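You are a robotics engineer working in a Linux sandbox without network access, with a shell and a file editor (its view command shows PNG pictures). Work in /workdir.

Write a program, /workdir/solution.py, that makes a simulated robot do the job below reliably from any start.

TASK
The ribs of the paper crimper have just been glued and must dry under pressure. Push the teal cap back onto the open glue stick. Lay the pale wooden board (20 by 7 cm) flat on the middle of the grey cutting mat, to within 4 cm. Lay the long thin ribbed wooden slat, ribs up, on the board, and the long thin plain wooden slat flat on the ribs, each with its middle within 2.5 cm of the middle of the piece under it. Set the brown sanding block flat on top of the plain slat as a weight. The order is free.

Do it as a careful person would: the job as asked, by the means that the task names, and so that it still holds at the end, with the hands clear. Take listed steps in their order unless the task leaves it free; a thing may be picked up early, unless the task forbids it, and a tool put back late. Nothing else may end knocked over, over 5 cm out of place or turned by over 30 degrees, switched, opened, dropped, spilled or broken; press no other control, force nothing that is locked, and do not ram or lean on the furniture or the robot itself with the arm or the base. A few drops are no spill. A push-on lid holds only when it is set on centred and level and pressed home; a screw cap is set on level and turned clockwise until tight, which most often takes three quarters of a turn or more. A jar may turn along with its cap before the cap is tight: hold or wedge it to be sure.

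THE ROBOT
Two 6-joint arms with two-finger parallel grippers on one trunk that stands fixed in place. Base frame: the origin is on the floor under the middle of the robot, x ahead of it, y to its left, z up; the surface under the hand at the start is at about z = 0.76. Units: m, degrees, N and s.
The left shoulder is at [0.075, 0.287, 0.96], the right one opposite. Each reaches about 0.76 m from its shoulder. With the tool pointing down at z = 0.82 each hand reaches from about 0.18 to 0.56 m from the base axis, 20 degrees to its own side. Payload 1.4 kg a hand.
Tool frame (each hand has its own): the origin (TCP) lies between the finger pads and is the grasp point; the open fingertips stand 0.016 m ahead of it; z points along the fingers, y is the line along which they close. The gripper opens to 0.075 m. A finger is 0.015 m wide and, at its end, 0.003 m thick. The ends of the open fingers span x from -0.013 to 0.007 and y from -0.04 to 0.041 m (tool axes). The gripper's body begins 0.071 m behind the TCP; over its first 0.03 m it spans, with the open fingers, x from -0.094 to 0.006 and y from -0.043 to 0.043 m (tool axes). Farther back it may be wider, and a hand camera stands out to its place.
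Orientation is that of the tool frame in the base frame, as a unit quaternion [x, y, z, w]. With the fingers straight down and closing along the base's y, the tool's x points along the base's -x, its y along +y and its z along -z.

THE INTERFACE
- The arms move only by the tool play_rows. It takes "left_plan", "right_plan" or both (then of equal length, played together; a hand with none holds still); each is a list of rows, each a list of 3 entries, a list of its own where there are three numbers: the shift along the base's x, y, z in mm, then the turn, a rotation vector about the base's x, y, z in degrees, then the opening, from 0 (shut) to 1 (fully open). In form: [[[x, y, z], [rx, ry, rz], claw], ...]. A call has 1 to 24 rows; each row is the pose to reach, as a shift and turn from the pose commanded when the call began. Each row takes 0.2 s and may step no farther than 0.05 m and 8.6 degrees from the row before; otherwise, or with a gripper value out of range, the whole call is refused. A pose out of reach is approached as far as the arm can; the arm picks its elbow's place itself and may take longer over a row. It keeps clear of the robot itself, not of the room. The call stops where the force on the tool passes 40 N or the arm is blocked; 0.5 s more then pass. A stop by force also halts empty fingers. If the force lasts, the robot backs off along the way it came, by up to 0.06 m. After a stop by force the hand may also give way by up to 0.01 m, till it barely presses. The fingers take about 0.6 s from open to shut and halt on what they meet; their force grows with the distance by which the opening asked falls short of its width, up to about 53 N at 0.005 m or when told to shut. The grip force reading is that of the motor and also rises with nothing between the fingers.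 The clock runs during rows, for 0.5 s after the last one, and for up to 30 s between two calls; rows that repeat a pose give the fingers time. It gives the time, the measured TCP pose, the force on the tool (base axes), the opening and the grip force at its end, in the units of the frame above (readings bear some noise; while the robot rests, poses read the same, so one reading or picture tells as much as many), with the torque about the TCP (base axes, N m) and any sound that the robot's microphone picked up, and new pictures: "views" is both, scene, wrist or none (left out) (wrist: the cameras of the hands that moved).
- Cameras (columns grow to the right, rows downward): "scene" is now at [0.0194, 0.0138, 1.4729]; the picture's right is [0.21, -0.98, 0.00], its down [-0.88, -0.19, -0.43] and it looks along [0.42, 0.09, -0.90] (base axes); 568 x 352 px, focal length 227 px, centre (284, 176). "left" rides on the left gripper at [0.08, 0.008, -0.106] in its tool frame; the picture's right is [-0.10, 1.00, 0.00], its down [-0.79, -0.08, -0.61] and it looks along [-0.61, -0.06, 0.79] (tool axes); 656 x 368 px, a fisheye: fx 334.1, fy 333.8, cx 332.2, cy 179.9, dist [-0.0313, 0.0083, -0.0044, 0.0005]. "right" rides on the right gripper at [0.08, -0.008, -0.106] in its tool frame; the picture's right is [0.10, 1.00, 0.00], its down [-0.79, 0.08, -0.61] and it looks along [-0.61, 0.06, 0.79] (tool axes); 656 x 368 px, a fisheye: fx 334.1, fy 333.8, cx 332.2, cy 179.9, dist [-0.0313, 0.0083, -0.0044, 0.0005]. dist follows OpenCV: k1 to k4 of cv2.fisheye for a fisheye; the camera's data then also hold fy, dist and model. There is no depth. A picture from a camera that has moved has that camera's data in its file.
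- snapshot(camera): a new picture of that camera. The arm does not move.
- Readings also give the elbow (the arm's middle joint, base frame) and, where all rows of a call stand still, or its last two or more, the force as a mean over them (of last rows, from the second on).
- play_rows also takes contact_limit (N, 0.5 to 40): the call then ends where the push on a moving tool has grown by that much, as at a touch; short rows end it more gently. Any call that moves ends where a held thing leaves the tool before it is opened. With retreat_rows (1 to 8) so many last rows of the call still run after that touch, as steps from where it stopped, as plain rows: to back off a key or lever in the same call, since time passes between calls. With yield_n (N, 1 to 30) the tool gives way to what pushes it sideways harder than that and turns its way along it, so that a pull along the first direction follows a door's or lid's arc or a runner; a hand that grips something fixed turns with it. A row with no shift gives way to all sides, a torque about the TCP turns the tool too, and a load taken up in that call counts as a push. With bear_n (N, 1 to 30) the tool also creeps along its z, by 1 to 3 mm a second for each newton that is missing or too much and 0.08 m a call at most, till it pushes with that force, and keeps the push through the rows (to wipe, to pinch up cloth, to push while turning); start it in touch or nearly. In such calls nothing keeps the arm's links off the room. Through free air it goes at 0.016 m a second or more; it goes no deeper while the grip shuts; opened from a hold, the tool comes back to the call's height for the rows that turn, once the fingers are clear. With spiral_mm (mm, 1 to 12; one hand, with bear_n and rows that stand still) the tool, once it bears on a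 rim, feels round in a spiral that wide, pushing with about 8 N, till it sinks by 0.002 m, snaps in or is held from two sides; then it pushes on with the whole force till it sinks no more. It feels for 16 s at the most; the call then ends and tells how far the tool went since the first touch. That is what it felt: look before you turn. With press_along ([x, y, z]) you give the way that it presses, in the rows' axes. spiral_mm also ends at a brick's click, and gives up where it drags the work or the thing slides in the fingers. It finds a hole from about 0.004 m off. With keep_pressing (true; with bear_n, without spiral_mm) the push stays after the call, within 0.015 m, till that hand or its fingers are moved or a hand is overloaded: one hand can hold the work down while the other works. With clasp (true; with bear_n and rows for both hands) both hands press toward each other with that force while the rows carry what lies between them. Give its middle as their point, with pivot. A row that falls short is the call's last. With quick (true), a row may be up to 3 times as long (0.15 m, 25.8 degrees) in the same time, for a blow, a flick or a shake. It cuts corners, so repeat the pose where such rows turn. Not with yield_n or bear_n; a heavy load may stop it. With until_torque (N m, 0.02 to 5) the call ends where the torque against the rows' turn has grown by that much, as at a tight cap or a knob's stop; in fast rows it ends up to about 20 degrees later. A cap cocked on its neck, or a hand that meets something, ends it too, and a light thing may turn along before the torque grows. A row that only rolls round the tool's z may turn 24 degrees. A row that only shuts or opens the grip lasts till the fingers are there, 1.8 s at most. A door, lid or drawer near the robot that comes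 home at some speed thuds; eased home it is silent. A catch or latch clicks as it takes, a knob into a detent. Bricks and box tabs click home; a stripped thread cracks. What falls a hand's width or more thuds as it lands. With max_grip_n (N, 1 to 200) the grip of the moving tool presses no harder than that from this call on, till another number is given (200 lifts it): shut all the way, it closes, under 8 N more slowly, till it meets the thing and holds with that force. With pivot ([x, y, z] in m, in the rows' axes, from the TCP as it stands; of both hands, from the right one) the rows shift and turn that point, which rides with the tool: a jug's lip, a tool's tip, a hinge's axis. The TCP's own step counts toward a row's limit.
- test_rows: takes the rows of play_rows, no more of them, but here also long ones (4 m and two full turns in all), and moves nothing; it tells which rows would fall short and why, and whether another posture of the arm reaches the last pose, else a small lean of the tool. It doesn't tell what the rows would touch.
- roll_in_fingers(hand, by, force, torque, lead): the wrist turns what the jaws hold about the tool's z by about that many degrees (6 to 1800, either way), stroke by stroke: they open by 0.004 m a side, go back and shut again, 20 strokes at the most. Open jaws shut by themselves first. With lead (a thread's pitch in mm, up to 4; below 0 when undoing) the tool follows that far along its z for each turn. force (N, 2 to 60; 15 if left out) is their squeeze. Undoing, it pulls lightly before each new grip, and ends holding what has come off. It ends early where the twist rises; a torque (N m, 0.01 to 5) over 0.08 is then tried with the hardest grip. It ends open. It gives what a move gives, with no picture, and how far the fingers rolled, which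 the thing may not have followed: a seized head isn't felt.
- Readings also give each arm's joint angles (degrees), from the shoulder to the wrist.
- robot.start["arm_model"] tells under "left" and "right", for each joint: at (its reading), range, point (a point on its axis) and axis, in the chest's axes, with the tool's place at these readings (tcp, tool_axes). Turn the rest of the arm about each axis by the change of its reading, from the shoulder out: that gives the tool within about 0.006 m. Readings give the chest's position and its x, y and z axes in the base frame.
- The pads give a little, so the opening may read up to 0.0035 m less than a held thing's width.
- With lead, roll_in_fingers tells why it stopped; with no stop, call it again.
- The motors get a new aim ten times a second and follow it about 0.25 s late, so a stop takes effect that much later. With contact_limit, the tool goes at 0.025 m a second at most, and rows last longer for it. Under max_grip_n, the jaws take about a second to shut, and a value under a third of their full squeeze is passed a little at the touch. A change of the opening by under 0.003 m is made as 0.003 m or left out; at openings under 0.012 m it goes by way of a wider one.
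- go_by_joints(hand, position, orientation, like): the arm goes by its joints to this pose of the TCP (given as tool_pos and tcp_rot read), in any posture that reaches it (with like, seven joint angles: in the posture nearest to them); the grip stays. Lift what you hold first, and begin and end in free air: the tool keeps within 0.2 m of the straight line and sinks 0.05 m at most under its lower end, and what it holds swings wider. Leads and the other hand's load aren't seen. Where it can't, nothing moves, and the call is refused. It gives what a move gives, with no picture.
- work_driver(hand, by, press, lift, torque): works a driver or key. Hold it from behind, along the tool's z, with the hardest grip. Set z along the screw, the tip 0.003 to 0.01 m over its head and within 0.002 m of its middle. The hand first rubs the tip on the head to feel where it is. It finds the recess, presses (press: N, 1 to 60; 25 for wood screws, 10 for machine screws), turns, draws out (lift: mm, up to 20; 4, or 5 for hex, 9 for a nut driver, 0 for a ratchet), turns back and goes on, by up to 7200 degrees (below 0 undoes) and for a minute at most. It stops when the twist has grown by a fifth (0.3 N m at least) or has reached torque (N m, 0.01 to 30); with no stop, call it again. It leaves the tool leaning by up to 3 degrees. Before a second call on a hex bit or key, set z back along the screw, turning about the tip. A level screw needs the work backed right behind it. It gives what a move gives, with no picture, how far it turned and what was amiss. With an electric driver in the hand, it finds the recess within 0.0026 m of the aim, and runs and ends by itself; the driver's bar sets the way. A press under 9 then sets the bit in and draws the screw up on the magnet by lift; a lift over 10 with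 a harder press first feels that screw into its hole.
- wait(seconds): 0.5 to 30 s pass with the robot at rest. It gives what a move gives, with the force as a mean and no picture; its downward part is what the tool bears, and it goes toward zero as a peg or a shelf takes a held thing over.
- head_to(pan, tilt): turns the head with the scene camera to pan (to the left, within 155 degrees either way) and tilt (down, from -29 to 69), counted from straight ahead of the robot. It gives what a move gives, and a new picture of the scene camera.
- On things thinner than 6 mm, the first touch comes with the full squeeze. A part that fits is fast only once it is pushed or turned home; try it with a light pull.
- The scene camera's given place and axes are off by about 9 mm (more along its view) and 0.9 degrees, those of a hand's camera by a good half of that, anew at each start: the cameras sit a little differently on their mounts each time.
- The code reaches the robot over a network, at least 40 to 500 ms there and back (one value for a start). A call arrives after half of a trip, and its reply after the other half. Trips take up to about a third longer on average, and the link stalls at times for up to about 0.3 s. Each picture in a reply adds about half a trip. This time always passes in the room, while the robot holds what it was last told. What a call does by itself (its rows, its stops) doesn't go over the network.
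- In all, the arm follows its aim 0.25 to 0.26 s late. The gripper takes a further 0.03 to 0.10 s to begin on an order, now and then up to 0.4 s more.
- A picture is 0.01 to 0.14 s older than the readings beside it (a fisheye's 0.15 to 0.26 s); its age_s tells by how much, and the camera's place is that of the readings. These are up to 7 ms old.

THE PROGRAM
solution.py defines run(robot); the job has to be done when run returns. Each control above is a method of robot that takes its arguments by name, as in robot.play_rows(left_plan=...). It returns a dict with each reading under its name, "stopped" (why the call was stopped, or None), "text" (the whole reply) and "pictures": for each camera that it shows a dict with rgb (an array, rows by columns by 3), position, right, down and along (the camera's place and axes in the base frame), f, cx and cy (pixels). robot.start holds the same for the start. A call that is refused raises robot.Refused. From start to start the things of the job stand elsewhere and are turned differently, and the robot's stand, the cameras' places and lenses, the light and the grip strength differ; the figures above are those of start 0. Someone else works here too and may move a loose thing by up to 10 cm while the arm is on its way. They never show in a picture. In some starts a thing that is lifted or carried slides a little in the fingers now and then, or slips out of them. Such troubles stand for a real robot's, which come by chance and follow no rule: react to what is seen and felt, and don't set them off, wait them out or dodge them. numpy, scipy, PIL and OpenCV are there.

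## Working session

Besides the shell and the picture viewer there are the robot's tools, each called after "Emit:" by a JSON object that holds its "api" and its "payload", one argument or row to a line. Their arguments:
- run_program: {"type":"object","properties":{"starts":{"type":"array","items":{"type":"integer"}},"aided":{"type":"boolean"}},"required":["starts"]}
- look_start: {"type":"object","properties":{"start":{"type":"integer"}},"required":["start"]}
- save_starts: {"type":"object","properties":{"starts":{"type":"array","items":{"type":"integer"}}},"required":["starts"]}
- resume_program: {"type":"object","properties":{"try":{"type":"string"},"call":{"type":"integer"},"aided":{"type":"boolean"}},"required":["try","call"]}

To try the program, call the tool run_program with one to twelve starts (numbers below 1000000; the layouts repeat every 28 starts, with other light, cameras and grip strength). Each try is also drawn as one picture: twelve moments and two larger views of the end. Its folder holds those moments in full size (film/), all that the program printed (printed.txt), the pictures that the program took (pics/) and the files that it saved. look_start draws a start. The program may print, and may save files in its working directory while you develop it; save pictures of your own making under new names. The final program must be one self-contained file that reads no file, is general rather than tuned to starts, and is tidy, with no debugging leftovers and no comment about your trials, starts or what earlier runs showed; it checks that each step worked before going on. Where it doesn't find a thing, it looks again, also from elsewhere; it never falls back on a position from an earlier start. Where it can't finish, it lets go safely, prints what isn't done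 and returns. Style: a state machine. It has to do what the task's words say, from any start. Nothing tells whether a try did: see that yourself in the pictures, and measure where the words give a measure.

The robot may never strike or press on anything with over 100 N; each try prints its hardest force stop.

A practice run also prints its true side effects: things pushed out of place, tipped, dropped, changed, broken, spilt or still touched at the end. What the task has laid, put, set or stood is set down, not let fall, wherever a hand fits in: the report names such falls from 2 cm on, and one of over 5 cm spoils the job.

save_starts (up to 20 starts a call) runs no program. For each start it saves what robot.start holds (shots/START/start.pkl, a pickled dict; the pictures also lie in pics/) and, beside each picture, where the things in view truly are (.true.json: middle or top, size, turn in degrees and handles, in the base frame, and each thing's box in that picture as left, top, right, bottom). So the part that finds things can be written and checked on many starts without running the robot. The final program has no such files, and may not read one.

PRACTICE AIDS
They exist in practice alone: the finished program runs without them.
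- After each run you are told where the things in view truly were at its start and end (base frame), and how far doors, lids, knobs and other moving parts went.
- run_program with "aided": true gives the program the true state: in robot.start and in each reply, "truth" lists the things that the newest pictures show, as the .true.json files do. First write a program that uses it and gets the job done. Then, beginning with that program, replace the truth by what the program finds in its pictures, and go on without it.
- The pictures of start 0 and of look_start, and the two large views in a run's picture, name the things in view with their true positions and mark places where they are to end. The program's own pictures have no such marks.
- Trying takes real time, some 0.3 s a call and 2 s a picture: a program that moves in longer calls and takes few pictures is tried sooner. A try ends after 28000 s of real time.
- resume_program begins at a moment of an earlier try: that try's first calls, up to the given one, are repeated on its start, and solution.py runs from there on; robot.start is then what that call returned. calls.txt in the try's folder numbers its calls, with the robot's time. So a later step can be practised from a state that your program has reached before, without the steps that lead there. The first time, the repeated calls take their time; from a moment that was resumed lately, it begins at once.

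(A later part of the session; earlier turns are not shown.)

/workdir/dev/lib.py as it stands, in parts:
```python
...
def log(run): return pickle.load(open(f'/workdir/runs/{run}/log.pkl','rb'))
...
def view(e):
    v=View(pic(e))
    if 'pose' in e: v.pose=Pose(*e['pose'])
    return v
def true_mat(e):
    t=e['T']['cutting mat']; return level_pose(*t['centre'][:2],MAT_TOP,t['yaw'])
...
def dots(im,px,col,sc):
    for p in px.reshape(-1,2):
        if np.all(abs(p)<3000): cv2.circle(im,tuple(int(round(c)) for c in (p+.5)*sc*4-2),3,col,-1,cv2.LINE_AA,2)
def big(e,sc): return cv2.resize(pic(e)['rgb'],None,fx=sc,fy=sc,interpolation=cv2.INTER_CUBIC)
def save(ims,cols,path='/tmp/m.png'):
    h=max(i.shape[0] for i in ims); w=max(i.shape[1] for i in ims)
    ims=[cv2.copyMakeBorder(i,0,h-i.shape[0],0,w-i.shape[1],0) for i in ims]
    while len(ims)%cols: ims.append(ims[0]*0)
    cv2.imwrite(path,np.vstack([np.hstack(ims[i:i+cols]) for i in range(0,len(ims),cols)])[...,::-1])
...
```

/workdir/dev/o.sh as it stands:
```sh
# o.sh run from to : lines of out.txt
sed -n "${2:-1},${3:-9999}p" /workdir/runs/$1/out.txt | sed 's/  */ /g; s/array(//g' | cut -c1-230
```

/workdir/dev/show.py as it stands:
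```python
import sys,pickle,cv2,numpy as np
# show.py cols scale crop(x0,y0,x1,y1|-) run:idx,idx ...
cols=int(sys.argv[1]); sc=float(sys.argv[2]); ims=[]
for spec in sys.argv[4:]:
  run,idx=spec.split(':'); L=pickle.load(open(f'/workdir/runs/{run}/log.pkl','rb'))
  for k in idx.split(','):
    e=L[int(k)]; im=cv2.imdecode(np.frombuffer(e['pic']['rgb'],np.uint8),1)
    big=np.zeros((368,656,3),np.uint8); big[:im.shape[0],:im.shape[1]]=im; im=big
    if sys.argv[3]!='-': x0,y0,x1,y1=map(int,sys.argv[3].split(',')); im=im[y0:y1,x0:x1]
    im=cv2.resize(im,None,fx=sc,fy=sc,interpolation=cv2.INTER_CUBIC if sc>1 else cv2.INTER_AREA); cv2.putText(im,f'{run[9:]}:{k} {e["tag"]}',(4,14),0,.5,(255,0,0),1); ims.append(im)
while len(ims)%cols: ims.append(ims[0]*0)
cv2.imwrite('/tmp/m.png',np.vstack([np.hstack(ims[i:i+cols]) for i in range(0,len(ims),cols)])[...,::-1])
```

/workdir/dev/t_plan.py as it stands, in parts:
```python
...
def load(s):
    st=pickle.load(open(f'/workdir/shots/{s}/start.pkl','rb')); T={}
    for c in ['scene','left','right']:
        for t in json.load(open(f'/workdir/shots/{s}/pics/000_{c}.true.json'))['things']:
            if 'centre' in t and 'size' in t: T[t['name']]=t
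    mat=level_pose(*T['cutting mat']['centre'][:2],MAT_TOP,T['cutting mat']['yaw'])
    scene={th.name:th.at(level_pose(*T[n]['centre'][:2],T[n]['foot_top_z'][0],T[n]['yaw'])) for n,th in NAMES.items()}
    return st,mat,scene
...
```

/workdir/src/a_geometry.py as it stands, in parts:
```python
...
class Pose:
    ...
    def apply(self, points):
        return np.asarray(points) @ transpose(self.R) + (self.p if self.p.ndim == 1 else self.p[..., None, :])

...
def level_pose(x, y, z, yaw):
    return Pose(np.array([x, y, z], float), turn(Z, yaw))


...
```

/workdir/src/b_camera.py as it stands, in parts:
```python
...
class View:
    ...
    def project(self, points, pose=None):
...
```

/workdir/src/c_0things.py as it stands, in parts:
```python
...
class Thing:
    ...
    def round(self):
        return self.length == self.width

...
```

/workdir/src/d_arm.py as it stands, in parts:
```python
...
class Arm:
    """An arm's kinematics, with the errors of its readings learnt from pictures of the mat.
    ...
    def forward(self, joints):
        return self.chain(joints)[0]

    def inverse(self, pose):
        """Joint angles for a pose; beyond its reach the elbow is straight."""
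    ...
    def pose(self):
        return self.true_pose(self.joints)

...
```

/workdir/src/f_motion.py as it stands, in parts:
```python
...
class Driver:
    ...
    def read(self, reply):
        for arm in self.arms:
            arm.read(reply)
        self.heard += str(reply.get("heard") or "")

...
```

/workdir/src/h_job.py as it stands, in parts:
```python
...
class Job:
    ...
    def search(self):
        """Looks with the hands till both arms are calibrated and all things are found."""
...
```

```bash
cd /workdir && python3 dev/show.py 2 1 - 020_start41:37,39,40,46,47,93 && cat dev/t_plan.py dev/plan_all.sh dev/t_route.py
```

```text
import sys,json,pickle,time,glob
exec(''.join(open(f).read() for f in sorted(glob.glob('/workdir/src/[a-f]_*.py'))))
np.set_printoptions(precision=3,suppress=True,linewidth=200)
NAMES={'scrap board':BOARD,'three-rib crimper slat':RIBBED,'spare slat':PLAIN,'sanding block':BLOCK,'glue stick':STICK,'glue stick cap':CAP}
def load(s):
    st=pickle.load(open(f'/workdir/shots/{s}/start.pkl','rb')); T={}
    for c in ['scene','left','right']:
        for t in json.load(open(f'/workdir/shots/{s}/pics/000_{c}.true.json'))['things']:
            if 'centre' in t and 'size' in t: T[t['name']]=t
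    mat=level_pose(*T['cutting mat']['centre'][:2],MAT_TOP,T['cutting mat']['yaw'])
    scene={th.name:th.at(level_pose(*T[n]['centre'][:2],T[n]['foot_top_z'][0],T[n]['yaw'])) for n,th in NAMES.items()}
    return st,mat,scene
def desc(t):
    a=tool_angles(t.grasp.R); off=t.grasp.p[0]*np.cos(np.radians(a[0]))
    return f'{t.thing.name[:7]}:{t.arm.name[0]} t{a[1]:.0f} l{a[2]:.0f} o{off*1e3:.0f} c{t.cost:.1f}'
def carry(t,scene,mat):
    r,c=carrying_route(t,t.thing.pose@t.grasp,t.target@t.grasp,scene.values(),mat)
    return ' h%.0f'%(((r@t.grasp.inverse()).p[:,2].max()-MAT_TOP)*1e3)
if __name__=='__main__':
  for s in map(int,sys.argv[1:] or range(28)):
    st,mat,scene=load(s); arms=[Arm(n,st) for n in('left','right')]; t0=time.time(); out=[]
    ts=capping_transfers(arms,scene['cap'],scene['glue stick'],list(scene.values())); t=easiest(ts,scene.values(),mat); out.append(desc(t) if t else 'CAPFAIL'); scene.pop('cap')
    home=scene['glue stick'].pose.p
    board,stick=plan_layout(arms,mat,scene,0,home); out.append(f'[yaw {board.yaw:.0f} off {apart(board,mat)*1e3:.0f} {time.time()-t0:.0f}s]')
    def do(ts,tag=''):
        t=easiest(ts,scene.values(),mat)
        if not t: out.append('FAIL'+tag+str(len(ts))); return
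        out.append(tag+desc(t)+carry(t,scene,mat)); scene[t.thing.name]=t.thing.at(t.target)
    if stick is not scene['glue stick']: do(Picks(arms,scene['glue stick'],scene.values()).to(stick.pose,scene.values()),'*')
    for th in STACK[:0:-1]:
        if lane(board).gap_to(scene[th.name])<0: do(parking_transfers(arms,mat,scene[th.name],list(scene.values()),board),'*park ')
    for placed in stack_on(board):
        ts=Picks(arms,scene[placed.name],scene.values()).to(placed.pose,scene.values())
        if not ts:
            do(parking_transfers(arms,mat,scene[placed.name],list(scene.values()),board),'*stage ')
            ts=Picks(arms,scene[placed.name],scene.values()).to(placed.pose,scene.values())
        do(ts)
    print(s,' | '.join(out),f'{time.time()-t0:.0f}s',flush=True)
cd /workdir; (OMP_NUM_THREADS=1 python3 dev/t_plan.py $(seq 0 2 27) > /tmp/p0.txt & OMP_NUM_THREADS=1 python3 dev/t_plan.py $(seq 1 2 27) > /tmp/p1.txt; wait); sort -n /tmp/p0.txt /tmp/p1.txt | sed 's/ l-\?0 / /g; s/cap:[^|]*| //; s/ribbed :/R:/g; s/plain s:/P:/g; s/sanding:/S:/g; s/board:/B:/g; s/ c[0-9.]*//g'
exec(open('/workdir/dev/lib.py').read())
run,k=sys.argv[1],int(sys.argv[2]); L=log(run); e=L[k]; e2=L[k+1]
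st=pickle.load(open(f'/workdir/shots/{int(run.split("start")[1])%28}/start.pkl','rb')); a=Arm(e['cam'],st)
scene={n:KINDS[n].at(Pose(*p)) for n,p in e['scene'].items()}; th=scene[e['held'][0]]; g=Pose(*e['held'][1:]); mat=Pose(*e['mat'])
start,goal=Pose(*e['tool']),Pose(*e2['tool'])
way,c=carrying_route(Transfer(a,th,g,None,0),start,goal,scene.values(),mat); s=scene[STICK.name]
for i in range(0,31,2):
    p=way[i]@g.inverse(); t=th.at(p); pts=p.apply(th.cloud); j=s.gap(pts).argmin()
    print(i,way[i].p,tool_angles(way[i].R).round(),'gap %.0f over top %.0f lever %.0f'%(s.gap(pts).min()*1e3,(pts[j,2]-s.top)*1e3,norm(pts[j]-way[i].p)*1e3))
```

View /tmp/m.png

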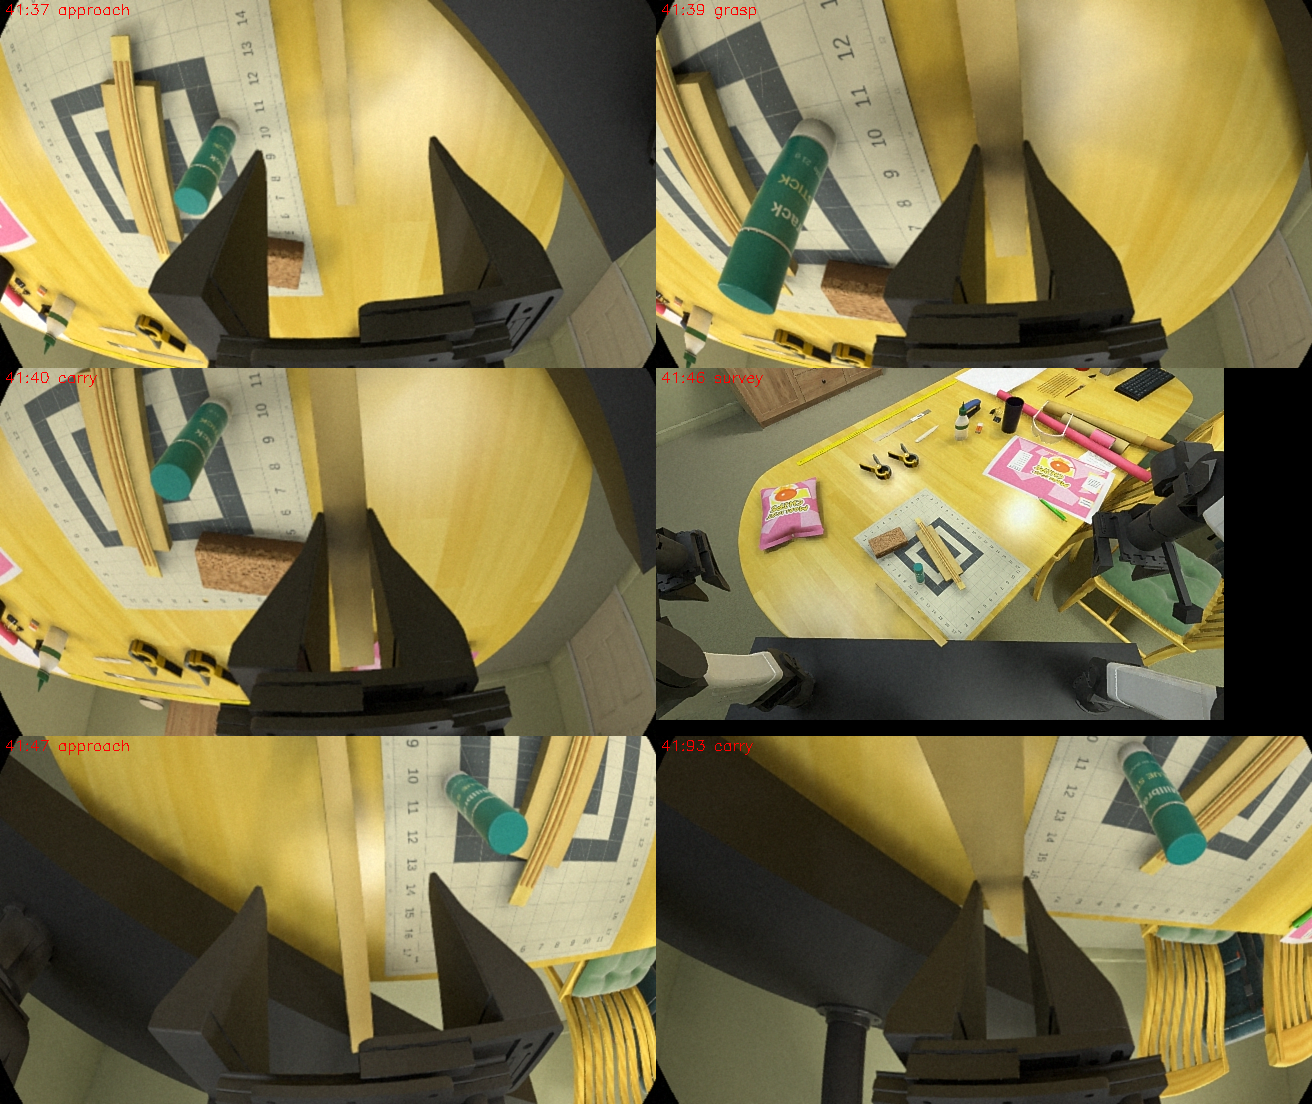

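```bash
cd /workdir && cat > dev/v_plate.py <<'E'
exec(open('/workdir/dev/lib.py').read())
L=log('020_start41'); ims=[]
for k in (47,93,49,46):
    e=L[k]; v=view(e); im=np.clip((big(e,1)/255.)**.5*255,0,255).astype(np.uint8); tm=true_mat(e); mat=Pose(*e['mat'])
    T=mat@level_pose(0,0,0,round((tm.yaw-mat.yaw)/180)*180)@tm.inverse()
    for x,z,c in((.165,.85,(255,0,0)),(.165,.80,(0,255,0)),(.165,.76,(0,0,255))):
        dots(im,v.project(T.apply([[x,y,z] for y in np.arange(-.45,.45,.02)])),c,1)
    ims.append(im); print(k,T.p,v.pose.p)
save(ims,2)
E
python3 dev/v_plate.py; python3 - <<'E'
exec(open('/workdir/dev/t_plan.py').read().split("if __name__")[0])
for s in range(28):
    st,mat,scene=load(s)
    print(s,{n[:6]:round(t.pose.apply(t.corners)[:,0].min(),3) for n,t in scene.items() if t.pose.apply(t.corners)[:,0].min()<.25}, mat.p, round(mat.yaw))
E
```

```text
47 [-0.001 -0.008  0.   ] [0.34  0.164 1.004]
93 [-0.002 -0.007  0.   ] [0.327 0.207 0.962]
49 [-0.001 -0.008  0.   ] [0.335 0.166 0.89 ]
46 [-0.001 -0.008  0.   ] [ 0.028 -0.005  1.481]
0 {'plain ': np.float64(0.249), 'cap': np.float64(0.25)} [0.446 0.019 0.762] -45
1 {} [0.517 0.019 0.762] -45
2 {'plain ': np.float64(0.21)} [ 0.482 -0.017  0.762] -45
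3 {} [0.517 0.019 0.762] -45
4 {'plain ': np.float64(0.236)} [0.517 0.019 0.762] -45
5 {'plain ': np.float64(0.163)} [ 0.482 -0.017  0.762] -45
6 {} [ 0.482 -0.088  0.762] -45
7 {'plain ': np.float64(0.236)} [ 0.552 -0.017  0.762] -45
8 {'plain ': np.float64(0.202)} [0.517 0.019 0.762] -45
9 {'plain ': np.float64(0.176)} [0.517 0.019 0.762] -45
10 {'plain ': np.float64(0.204)} [0.482 0.054 0.762] -45
11 {'plain ': np.float64(0.227)} [ 0.482 -0.017  0.762] -45
12 {'plain ': np.float64(0.238)} [ 0.482 -0.017  0.762] -45
13 {'plain ': np.float64(0.135), 'cap': np.float64(0.25)} [0.446 0.019 0.762] -45
14 {} [0.517 0.019 0.762] -45
15 {} [0.517 0.019 0.762] -45
16 {'plain ': np.float64(0.244)} [ 0.517 -0.052  0.762] -45
17 {'plain ': np.float64(0.188)} [ 0.482 -0.088  0.762] -45
18 {'plain ': np.float64(0.202)} [ 0.482 -0.017  0.762] -45
19 {} [ 0.482 -0.017  0.762] -45
20 {'plain ': np.float64(0.242)} [ 0.479 -0.002  0.762] -90
21 {} [0.517 0.019 0.762] -45
22 {} [ 0.482 -0.017  0.762] -45
23 {'plain ': np.float64(0.159), 'glue s': np.float64(0.23)} [ 0.482 -0.017  0.762] -45
24 {'cap': np.float64(0.25)} [0.446 0.019 0.762] -45
25 {} [ 0.482 -0.087  0.762] -45
26 {} [ 0.482 -0.017  0.762] -45
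27 {'plain ': np.float64(0.173)} [ 0.482 -0.017  0.762] -45
```

View /tmp/m.png

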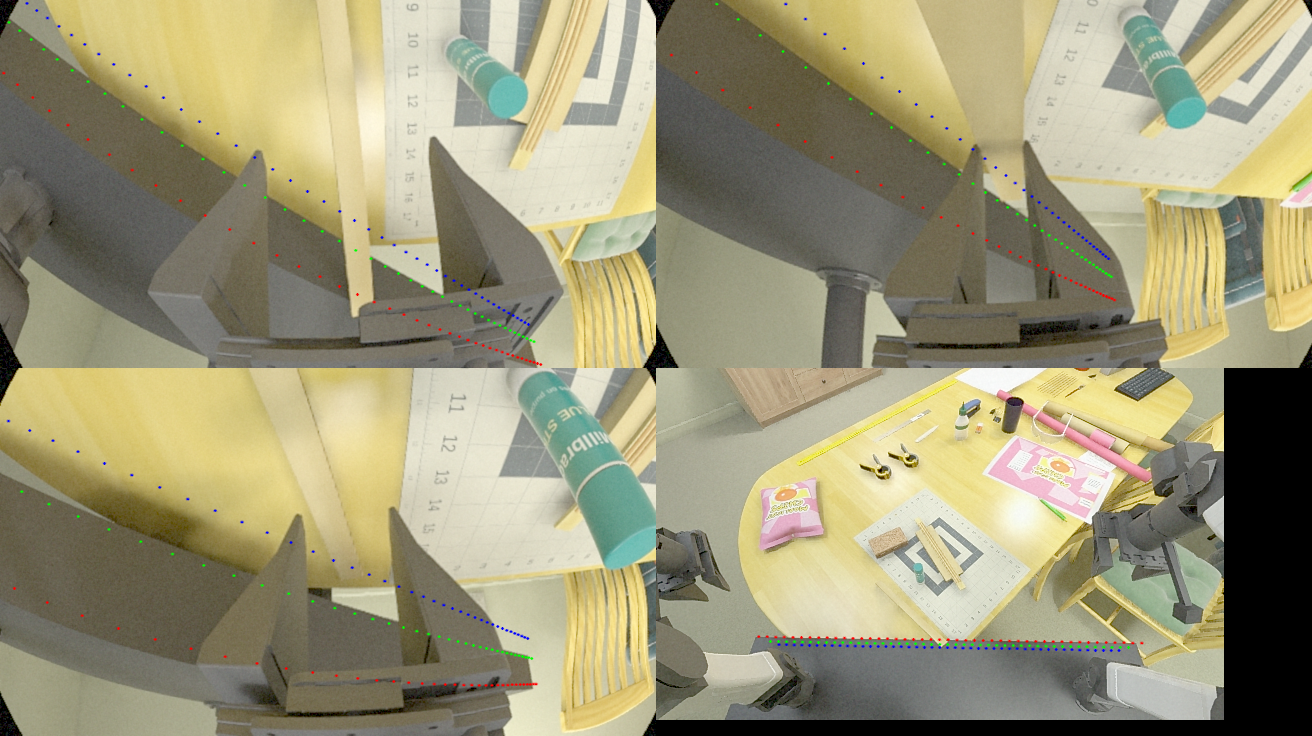

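```bash
cd /workdir && cat dev/one.py; python3 dev/one.py 020_start41 "ribbed slat" 98,99,100,101,106,108,109; python3 dev/show.py 2 1 - 020_start41:97,98,99,100
```

```text
# one.py run name k,k : verbose locate
exec(open('/workdir/dev/lib.py').read())
L=log(sys.argv[1]); ims=[]; _of=Sighting.of
def of(view,guess,others):
    r=_of(view,guess,others)
    if guess.name.startswith(sys.argv[2]):
        first=not ims or ims[-1][0]!=k
        print(k,'kept' if first else 'cand','guess',err_of(guess,e).round(),'fit',err_of(r.thing,e).round(),r.fit.agreeing,r.fit.expected,'sup %.2f'%r.support,'clear',r.clear,'hue',has_its_hue(view,r.thing,others),'sd',(np.sqrt(np.diag(np.linalg.inv(r.fit.information+np.eye(3))))[:2]*1e3).round(1))
        if first: ims.append((k,big(e,1.5)))
        p=r.thing.pose; dots(ims[-1][1],view.project(p.apply(outline(guess,p.inverse().apply(view.pose.p))[0])),(255,0,0) if first else (0,0,255),1.5)
    return r
Sighting.of=staticmethod(of)
for k in map(int,sys.argv[3].split(',')):
    e=L[k]; S,v,held=restore(e); S.update(v,held); print('  ->',[(n,err_of(t,e).round()) for n,t in S.scene.items() if n.startswith(sys.argv[2])],S.missing())
save([i for _,i in ims],min(2,len(ims)))
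98 kept guess [ -9. -20.  -9.  10.   6.] fit [-10. -10.  -9.   9.   6.] 2 23 sup -0.67 clear False hue False sd [974.3  11.3]
98 cand guess [-12.   1.  -9.  -2.   6.] fit [-12.   4.  -9.  -3.   6.] 7 40 sup -0.91 clear False hue True sd [799.9   9.6]
98 cand guess [ -8. -38.  -9.  18.   6.] fit [ -7. -41.  -9.  18.   6.] 3 30 sup -0.84 clear False hue False sd [999.7   4.1]
  -> [('ribbed slat', array([ -9., -20.,  -9.,  10.,   6.]))] ['ribbed slat']
99 kept guess [ -9. -24.   0.  11.   0.] fit [ -9. -24.   0.  11.   0.] 0 0 sup 0.00 clear False hue True sd [1000. 1000.]
99 cand guess [11.  1.  0.  2.  0.] fit [11. -0.  0. -0.  0.] 29 29 sup 1.02 clear False hue True sd [740.3  26.4]
99 cand guess [-67. -20.   0.  16.   0.] fit [-68. -19.   0.  15.   0.] 2 17 sup -0.46 clear False hue True sd [931.   46.2]
99 cand guess [ 17. -31.   0.  16.   0.] fit [ 20. -40.   0.  17.   0.] 4 41 sup -1.16 clear False hue False sd [999.2  13.6]
  -> [('ribbed slat', array([ -9., -24.,   0.,  11.,   0.]))] []
100 kept guess [ -9. -24.   0.  11.   0.] fit [ -9. -24.   0.  11.   0.] 0 0 sup 0.00 clear False hue True sd [1000. 1000.]
100 cand guess [-61.  -3.   0.   8.   0.] fit [-60.  -0.   0.   0.   0.] 32 33 sup 1.09 clear False hue True sd [876.8 114.7]
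100 cand guess [46. -7.  0. -4.  0.] fit [45. -0.  0. -0.  0.] 31 42 sup 0.70 clear False hue True sd [900.4  54.9]
100 cand guess [-64. -22.   0.  16.   0.] fit [-64. -21.   0.  15.   0.] 3 22 sup -0.56 clear False hue True sd [980.4  24.3]
100 cand guess [  9. -36.   0.  13.   0.] fit [ 10. -44.   0.  13.   0.] 1 59 sup -2.00 clear False hue False sd [999.3  38. ]
  -> [('ribbed slat', array([ -9., -24.,   0.,  11.,   0.]))] []
101 kept guess [ -9. -24.   0.  11.   0.] fit [ -9. -24.   0.  11.   0.] 0 0 sup 0.00 clear False hue True sd [1000. 1000.]
101 cand guess [-50.  -1.   0.   8.   0.] fit [-50.  -1.   0.   2.   0.] 14 24 sup 0.14 clear False hue True sd [984.8 100.3]
101 cand guess [-21.  23. -12.  30.   0.] fit [-18.  18. -12.  30.   0.] 2 12 sup -0.28 clear False hue False sd [999.6   8.3]
  -> [('ribbed slat', array([ -9., -24.,   0.,  11.,   0.]))] []
106 kept guess [ -9. -24.   0.  11.   0.] fit [ -9. -24.   0.  11.   0.] 0 0 sup 0.00 clear False hue True sd [1000. 1000.]
  -> [('ribbed slat', array([ -9., -24.,   0.,  11.,   0.]))] []
108 kept guess [ -9. -24.   0.  11.   0.] fit [ -9. -24.   0.  11.   0.] 0 0 sup 0.00 clear False hue True sd [1000. 1000.]
  -> [('ribbed slat', array([ -9., -24.,   0.,  11.,   0.]))] []
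109 kept guess [ -9. -24.   0.  11.   0.] fit [ -9. -24.   0.  11.   0.] 0 0 sup 0.00 clear False hue True sd [1000. 1000.]
109 cand guess [-1.  2.  0.  2.  0.] fit [-1.  1.  0.  0.  0.] 28 28 sup 0.98 clear True hue True sd [1.8 1.1]
109 cand guess [ -4. -17.   0.  -9.   0.] fit [ -3. -18.   0.  -9.   0.] 14 37 sup -0.32 clear False hue False sd [2.1 2.9]
  -> [('ribbed slat', array([ -9., -24.,   0.,  11.,   0.]))] []
```

View /tmp/m.png

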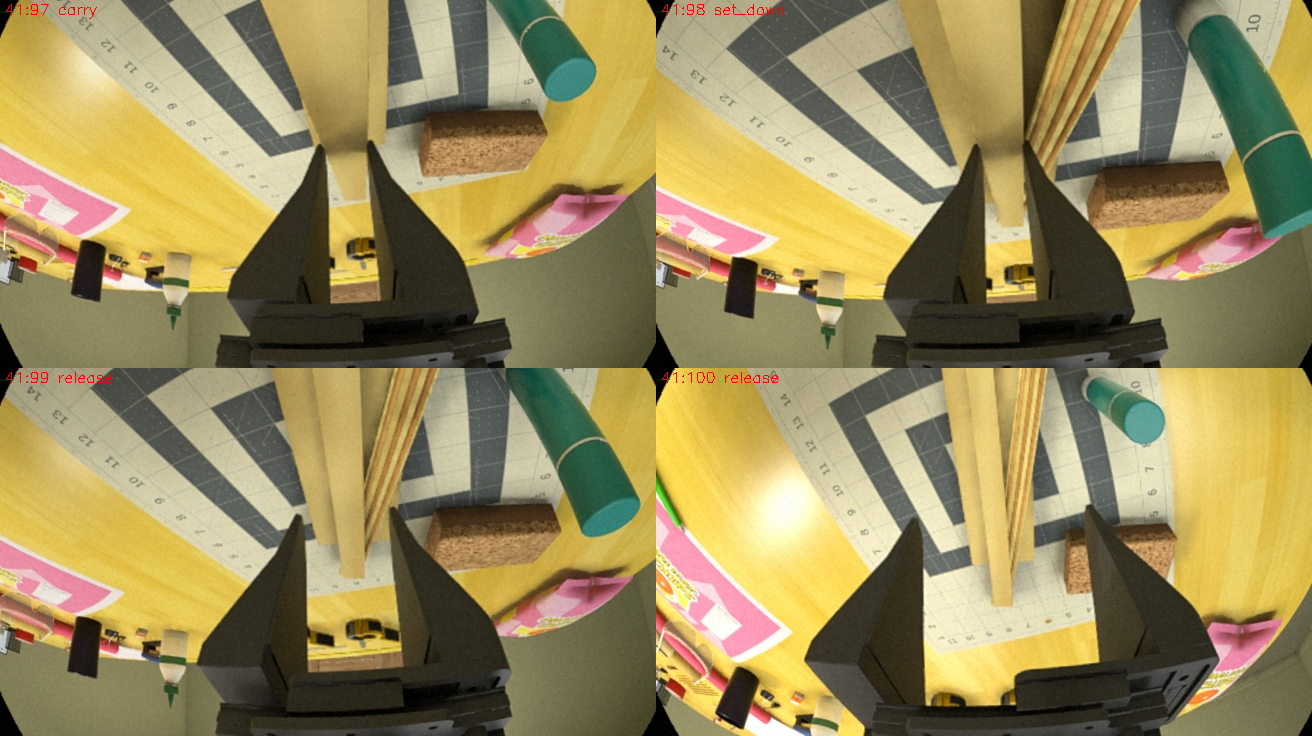

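```bash
cd /workdir && python3 - <<'E'
import re,glob
for f in sorted(glob.glob('runs/01[78]_*/out.txt')+glob.glob('runs/020_*/out.txt')):
    o=[]
    for l in open(f):
        m=re.search(r'look (\d+) . (\w+).*\*(\w+) ?\[([^\]]*)\].*op([\d.]+)',l)
        if m:
            v=list(map(float,m[4].split()))
            if v[4]>=4 and m[3] not in('cap',) or max(map(abs,v[:3]))>5: o.append(f'{m[1]}{m[2][0]} {m[3]} {v}')
    if o: print(f[5:-8],*o[:8],sep='\n   ')
E
for s in 46; do grep -n '^==\|^!!\|HEARD\|disturbed\|placed' runs/020_start$s/out.txt | sed 's/  */ /g; s/array(//g' | cut -c1-220; done; grep -c disturbed runs/020*/out.txt
```

```text
018_start37
   23c ribbed [-5.6, -0.0, 0.0, -0.5, 1.0]
018_start41
   35c plain [-1.1, -0.7, 13.4, 0.1, 12.0]
   36s plain [0.1, -0.2, 9.2, 0.5, 8.0]
020_start38
   23c ribbed [-0.2, -0.0, -0.1, 0.1, 4.0]
   24c ribbed [-0.9, -0.8, -0.8, -0.3, 11.0]
   33c plain [0.7, 0.2, -2.2, -0.5, 6.0]
   34c plain [1.2, -0.3, -2.4, 0.7, 10.0]
020_start39
   16c board [-0.5, -0.1, -0.1, 0.2, 11.0]
020_start41
   40c plain [2.1, 0.5, -0.2, -0.5, 25.0]
   45c plain [3.3, 1.0, -0.3, -0.5, 23.0]
   52g plain [-15.4, -0.2, -2.4, -0.4, 0.0]
   53c plain [-10.8, -0.2, -6.0, -0.2, 21.0]
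   54c plain [-10.7, 0.1, -5.5, -0.4, 21.0]
   55c plain [-10.0, -0.1, -5.8, 0.2, 20.0]
   56c plain [-10.0, -0.4, -4.8, -0.0, 19.0]
   57c plain [-10.8, -0.5, -4.3, -0.2, 17.0]
020_start42
   24c ribbed [2.4, -0.0, -0.5, -0.4, 8.0]
   32c plain [-0.5, 0.1, -0.6, 0.4, 6.0]
   33c plain [0.1, 0.3, -1.1, -0.0, 11.0]
020_start43
   35c plain [2.4, -0.3, -2.0, 0.4, 10.0]
   36c plain [2.5, -0.4, -0.7, -0.4, 9.0]
   37c plain [2.7, -0.1, -0.9, 0.3, 5.0]
020_start44
   40c plain [2.4, -0.5, -1.0, -0.3, 7.0]
   41c plain [3.0, -0.4, -2.5, -0.4, 6.0]
020_start46
   51c plain [3.0, -0.1, 1.2, -0.1, 5.0]
   52c plain [3.2, -0.3, 0.2, -0.4, 12.0]
020_start47
   41c plain [0.3, -0.1, -1.4, -0.1, 8.0]
   42c plain [0.1, 0.1, -2.0, 0.3, 10.0]
   57c sandin [0.9, -0.5, -0.7, -0.5, 5.0]
   58c sandin [0.4, -0.4, -0.7, -0.4, 11.0]
020_start48
   33c plain [1.3, 1.1, -0.4, 0.3, 5.0]
   34c plain [1.2, 1.1, -0.7, 0.4, 12.0]
020_start49
   43c plain [-0.4, -0.5, 0.1, -0.0, 6.0]
   44c plain [-0.6, -0.5, -1.3, 0.0, 11.0]
4:== cap right tilt 8 lean 0 off -0 cost 0.2 [ 0.3 -0.059 0.762] -45 -> [ 0.367 -0.136 0.832] -45 35s t=47 call 11
15: HEARD/STOP press_cap snap None 138.4 [[-0.5, -0.6, -0.5]), [-2.7, -0.7, 11.2])] [0.075, 0.0246]
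19: placed (target-true) [0.3 0.2 0. 0. 0. ]
20:== sanding block left tilt 14 lean 0 off -3 cost 1.0 [0.49 0.008 0.762] 45 -> [0.494 0.116 0.762] 45 123s t=154 call 60
29: placed (target-true) [ 0.5 -1.6 0. 0. 0. ]
30:== board right tilt 14 lean 0 off -3 cost 0.1 [ 0.476 -0.166 0.762] -119 -> [ 0.484 -0.021 0.762] 180 5s t=246 call 94
34: HEARD/STOP carry None stopped in row 9 (right hand): the held thing left the tool; the commanded pose is now the measured one 295.7 [[ 0.2, 0.3, -0.2]), [-0.4, -0.4, -0.3])] [0.075, 0.0]
35:!! carry Trouble('the right arm was stopped: stopped in row 9 (right hand): the held thing left the tool; the commanded pose is now the measured one') call 114
37:== board right tilt 14 lean 0 off -3 cost 0.1 [ 0.501 -0.096 0.762] -138 -> [ 0.484 -0.021 0.762] 180 20s t=314 call 121
42: HEARD/STOP carry None stopped in row 5 (right hand): the held thing left the tool; the commanded pose is now the measured one 367.3 [[-1.2, 0.5, 0.5]), [-0.8, -0.5, 0.2])] [0.075, 0.0]
43:!! carry Trouble('the right arm was stopped: stopped in row 5 (right hand): the held thing left the tool; the commanded pose is now the measured one') call 139
45:== board right tilt 14 lean 0 off 13 cost 0.6 [ 0.488 -0.057 0.762] -161 -> [ 0.484 -0.021 0.762] 180 21s t=382 call 145
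48: disturbed [('board', 54)]
49:== board right tilt 14 lean 0 off 29 cost 0.9 [ 0.502 -0.11 0.762] -161 -> [ 0.47 -0.021 0.762] 170 43s t=418 call 155
59: placed (target-true) [ 1.2 -0.9 0. -0.6 0. ]
60:== ribbed slat right tilt 20 lean 0 off -19 cost 0.2 [ 0.597 -0.278 0.76 ] -136 -> [ 0.47 -0.019 0.774] 170 3s t=493 call 189
73: placed (target-true) [ 0.2 1.3 0.5 -0.5 0. ]
74:== plain slat right tilt 14 lean 0 off -18 cost 0.1 [0.315 0.152 0.76 ] -135 -> [ 0.47 -0.02 0.779] 170 7s t=568 call 227
86: placed (target-true) [ 3.9 0. 0.5 -0.4 0. ]
87:== sanding block left tilt 14 lean 0 off -3 cost 0.1 [0.492 0.117 0.762] 45 -> [ 0.467 -0.02 0.782] -10 2s t=655 call 269
98: placed (target-true) [ 1. -0.1 0. -0.4 0. ]
runs/020_start34/out.txt:0
runs/020_start38/out.txt:0
runs/020_start39/out.txt:0
runs/020_start41/out.txt:2
runs/020_start42/out.txt:0
runs/020_start43/out.txt:1
runs/020_start44/out.txt:0
runs/020_start45/out.txt:0
runs/020_start46/out.txt:1
runs/020_start47/out.txt:0
runs/020_start48/out.txt:0
runs/020_start49/out.txt:0
```

```bash
cd /workdir && cat > dev/t_plate.py <<'E'
exec(open('/workdir/dev/lib.py').read())
import os
for run in sorted(os.listdir('/workdir/runs')):
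    if run[:3] not in('017','018','020'): continue
    L=log(run); s=int(run.split('start')[1]); e=L[-1]; tm=true_mat(e); mat=Pose(*e['mat'])
    T=mat@level_pose(0,0,0,round((tm.yaw-mat.yaw)/180)*180)@tm.inverse(); p=np.array([.165,.05,.8])
    st=pickle.load(open(f'/workdir/shots/{s%28}/start.pkl','rb')); o={}
    for c in('left','right'):
        a=Arm(c,st); d=[(e['tool'][0][0],(e['tool'][0]-a.forward(e['joints']).p)[0]) for e in L[4:] if e['cam']==c]
        o[c]=np.round(np.array(sorted(d)[0])*1e3)
    print(run,'physical dx %.0f'%((T.apply(p)-p)[0]*1e3),o)
E
python3 dev/t_plate.py
```

```text
017_start0 physical dx -10 {'left': array([250.,  -4.]), 'right': array([366., -18.])}
017_start3 physical dx -5 {'left': array([319., -11.]), 'right': array([434.,  -6.])}
018_start29 physical dx -2 {'left': array([299.,  -1.]), 'right': array([440.,  -7.])}
018_start30 physical dx 0 {'left': array([420.,  -1.]), 'right': array([263.,  -1.])}
018_start32 physical dx -6 {'left': array([310., -10.]), 'right': array([411.,  -5.])}
018_start33 physical dx 22 {'left': array([319.,  28.]), 'right': array([277.,  20.])}
018_start34 physical dx 3 {'left': array([301.,   6.]), 'right': array([348.,   4.])}
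018_start35 physical dx -13 {'left': array([303., -13.]), 'right': array([290., -22.])}
018_start36 physical dx 22 {'left': array([300.,  21.]), 'right': array([463.,  21.])}
018_start37 physical dx -12 {'left': array([279.,  -9.]), 'right': array([292., -16.])}Traceback (most recent call last):
  File "/workdir/dev/t_plate.py", line 10, in <module>
    o[c]=np.round(np.array(sorted(d)[0])*1e3)
                           ~~~~~~~~~^^^
IndexError: list index out of range
```

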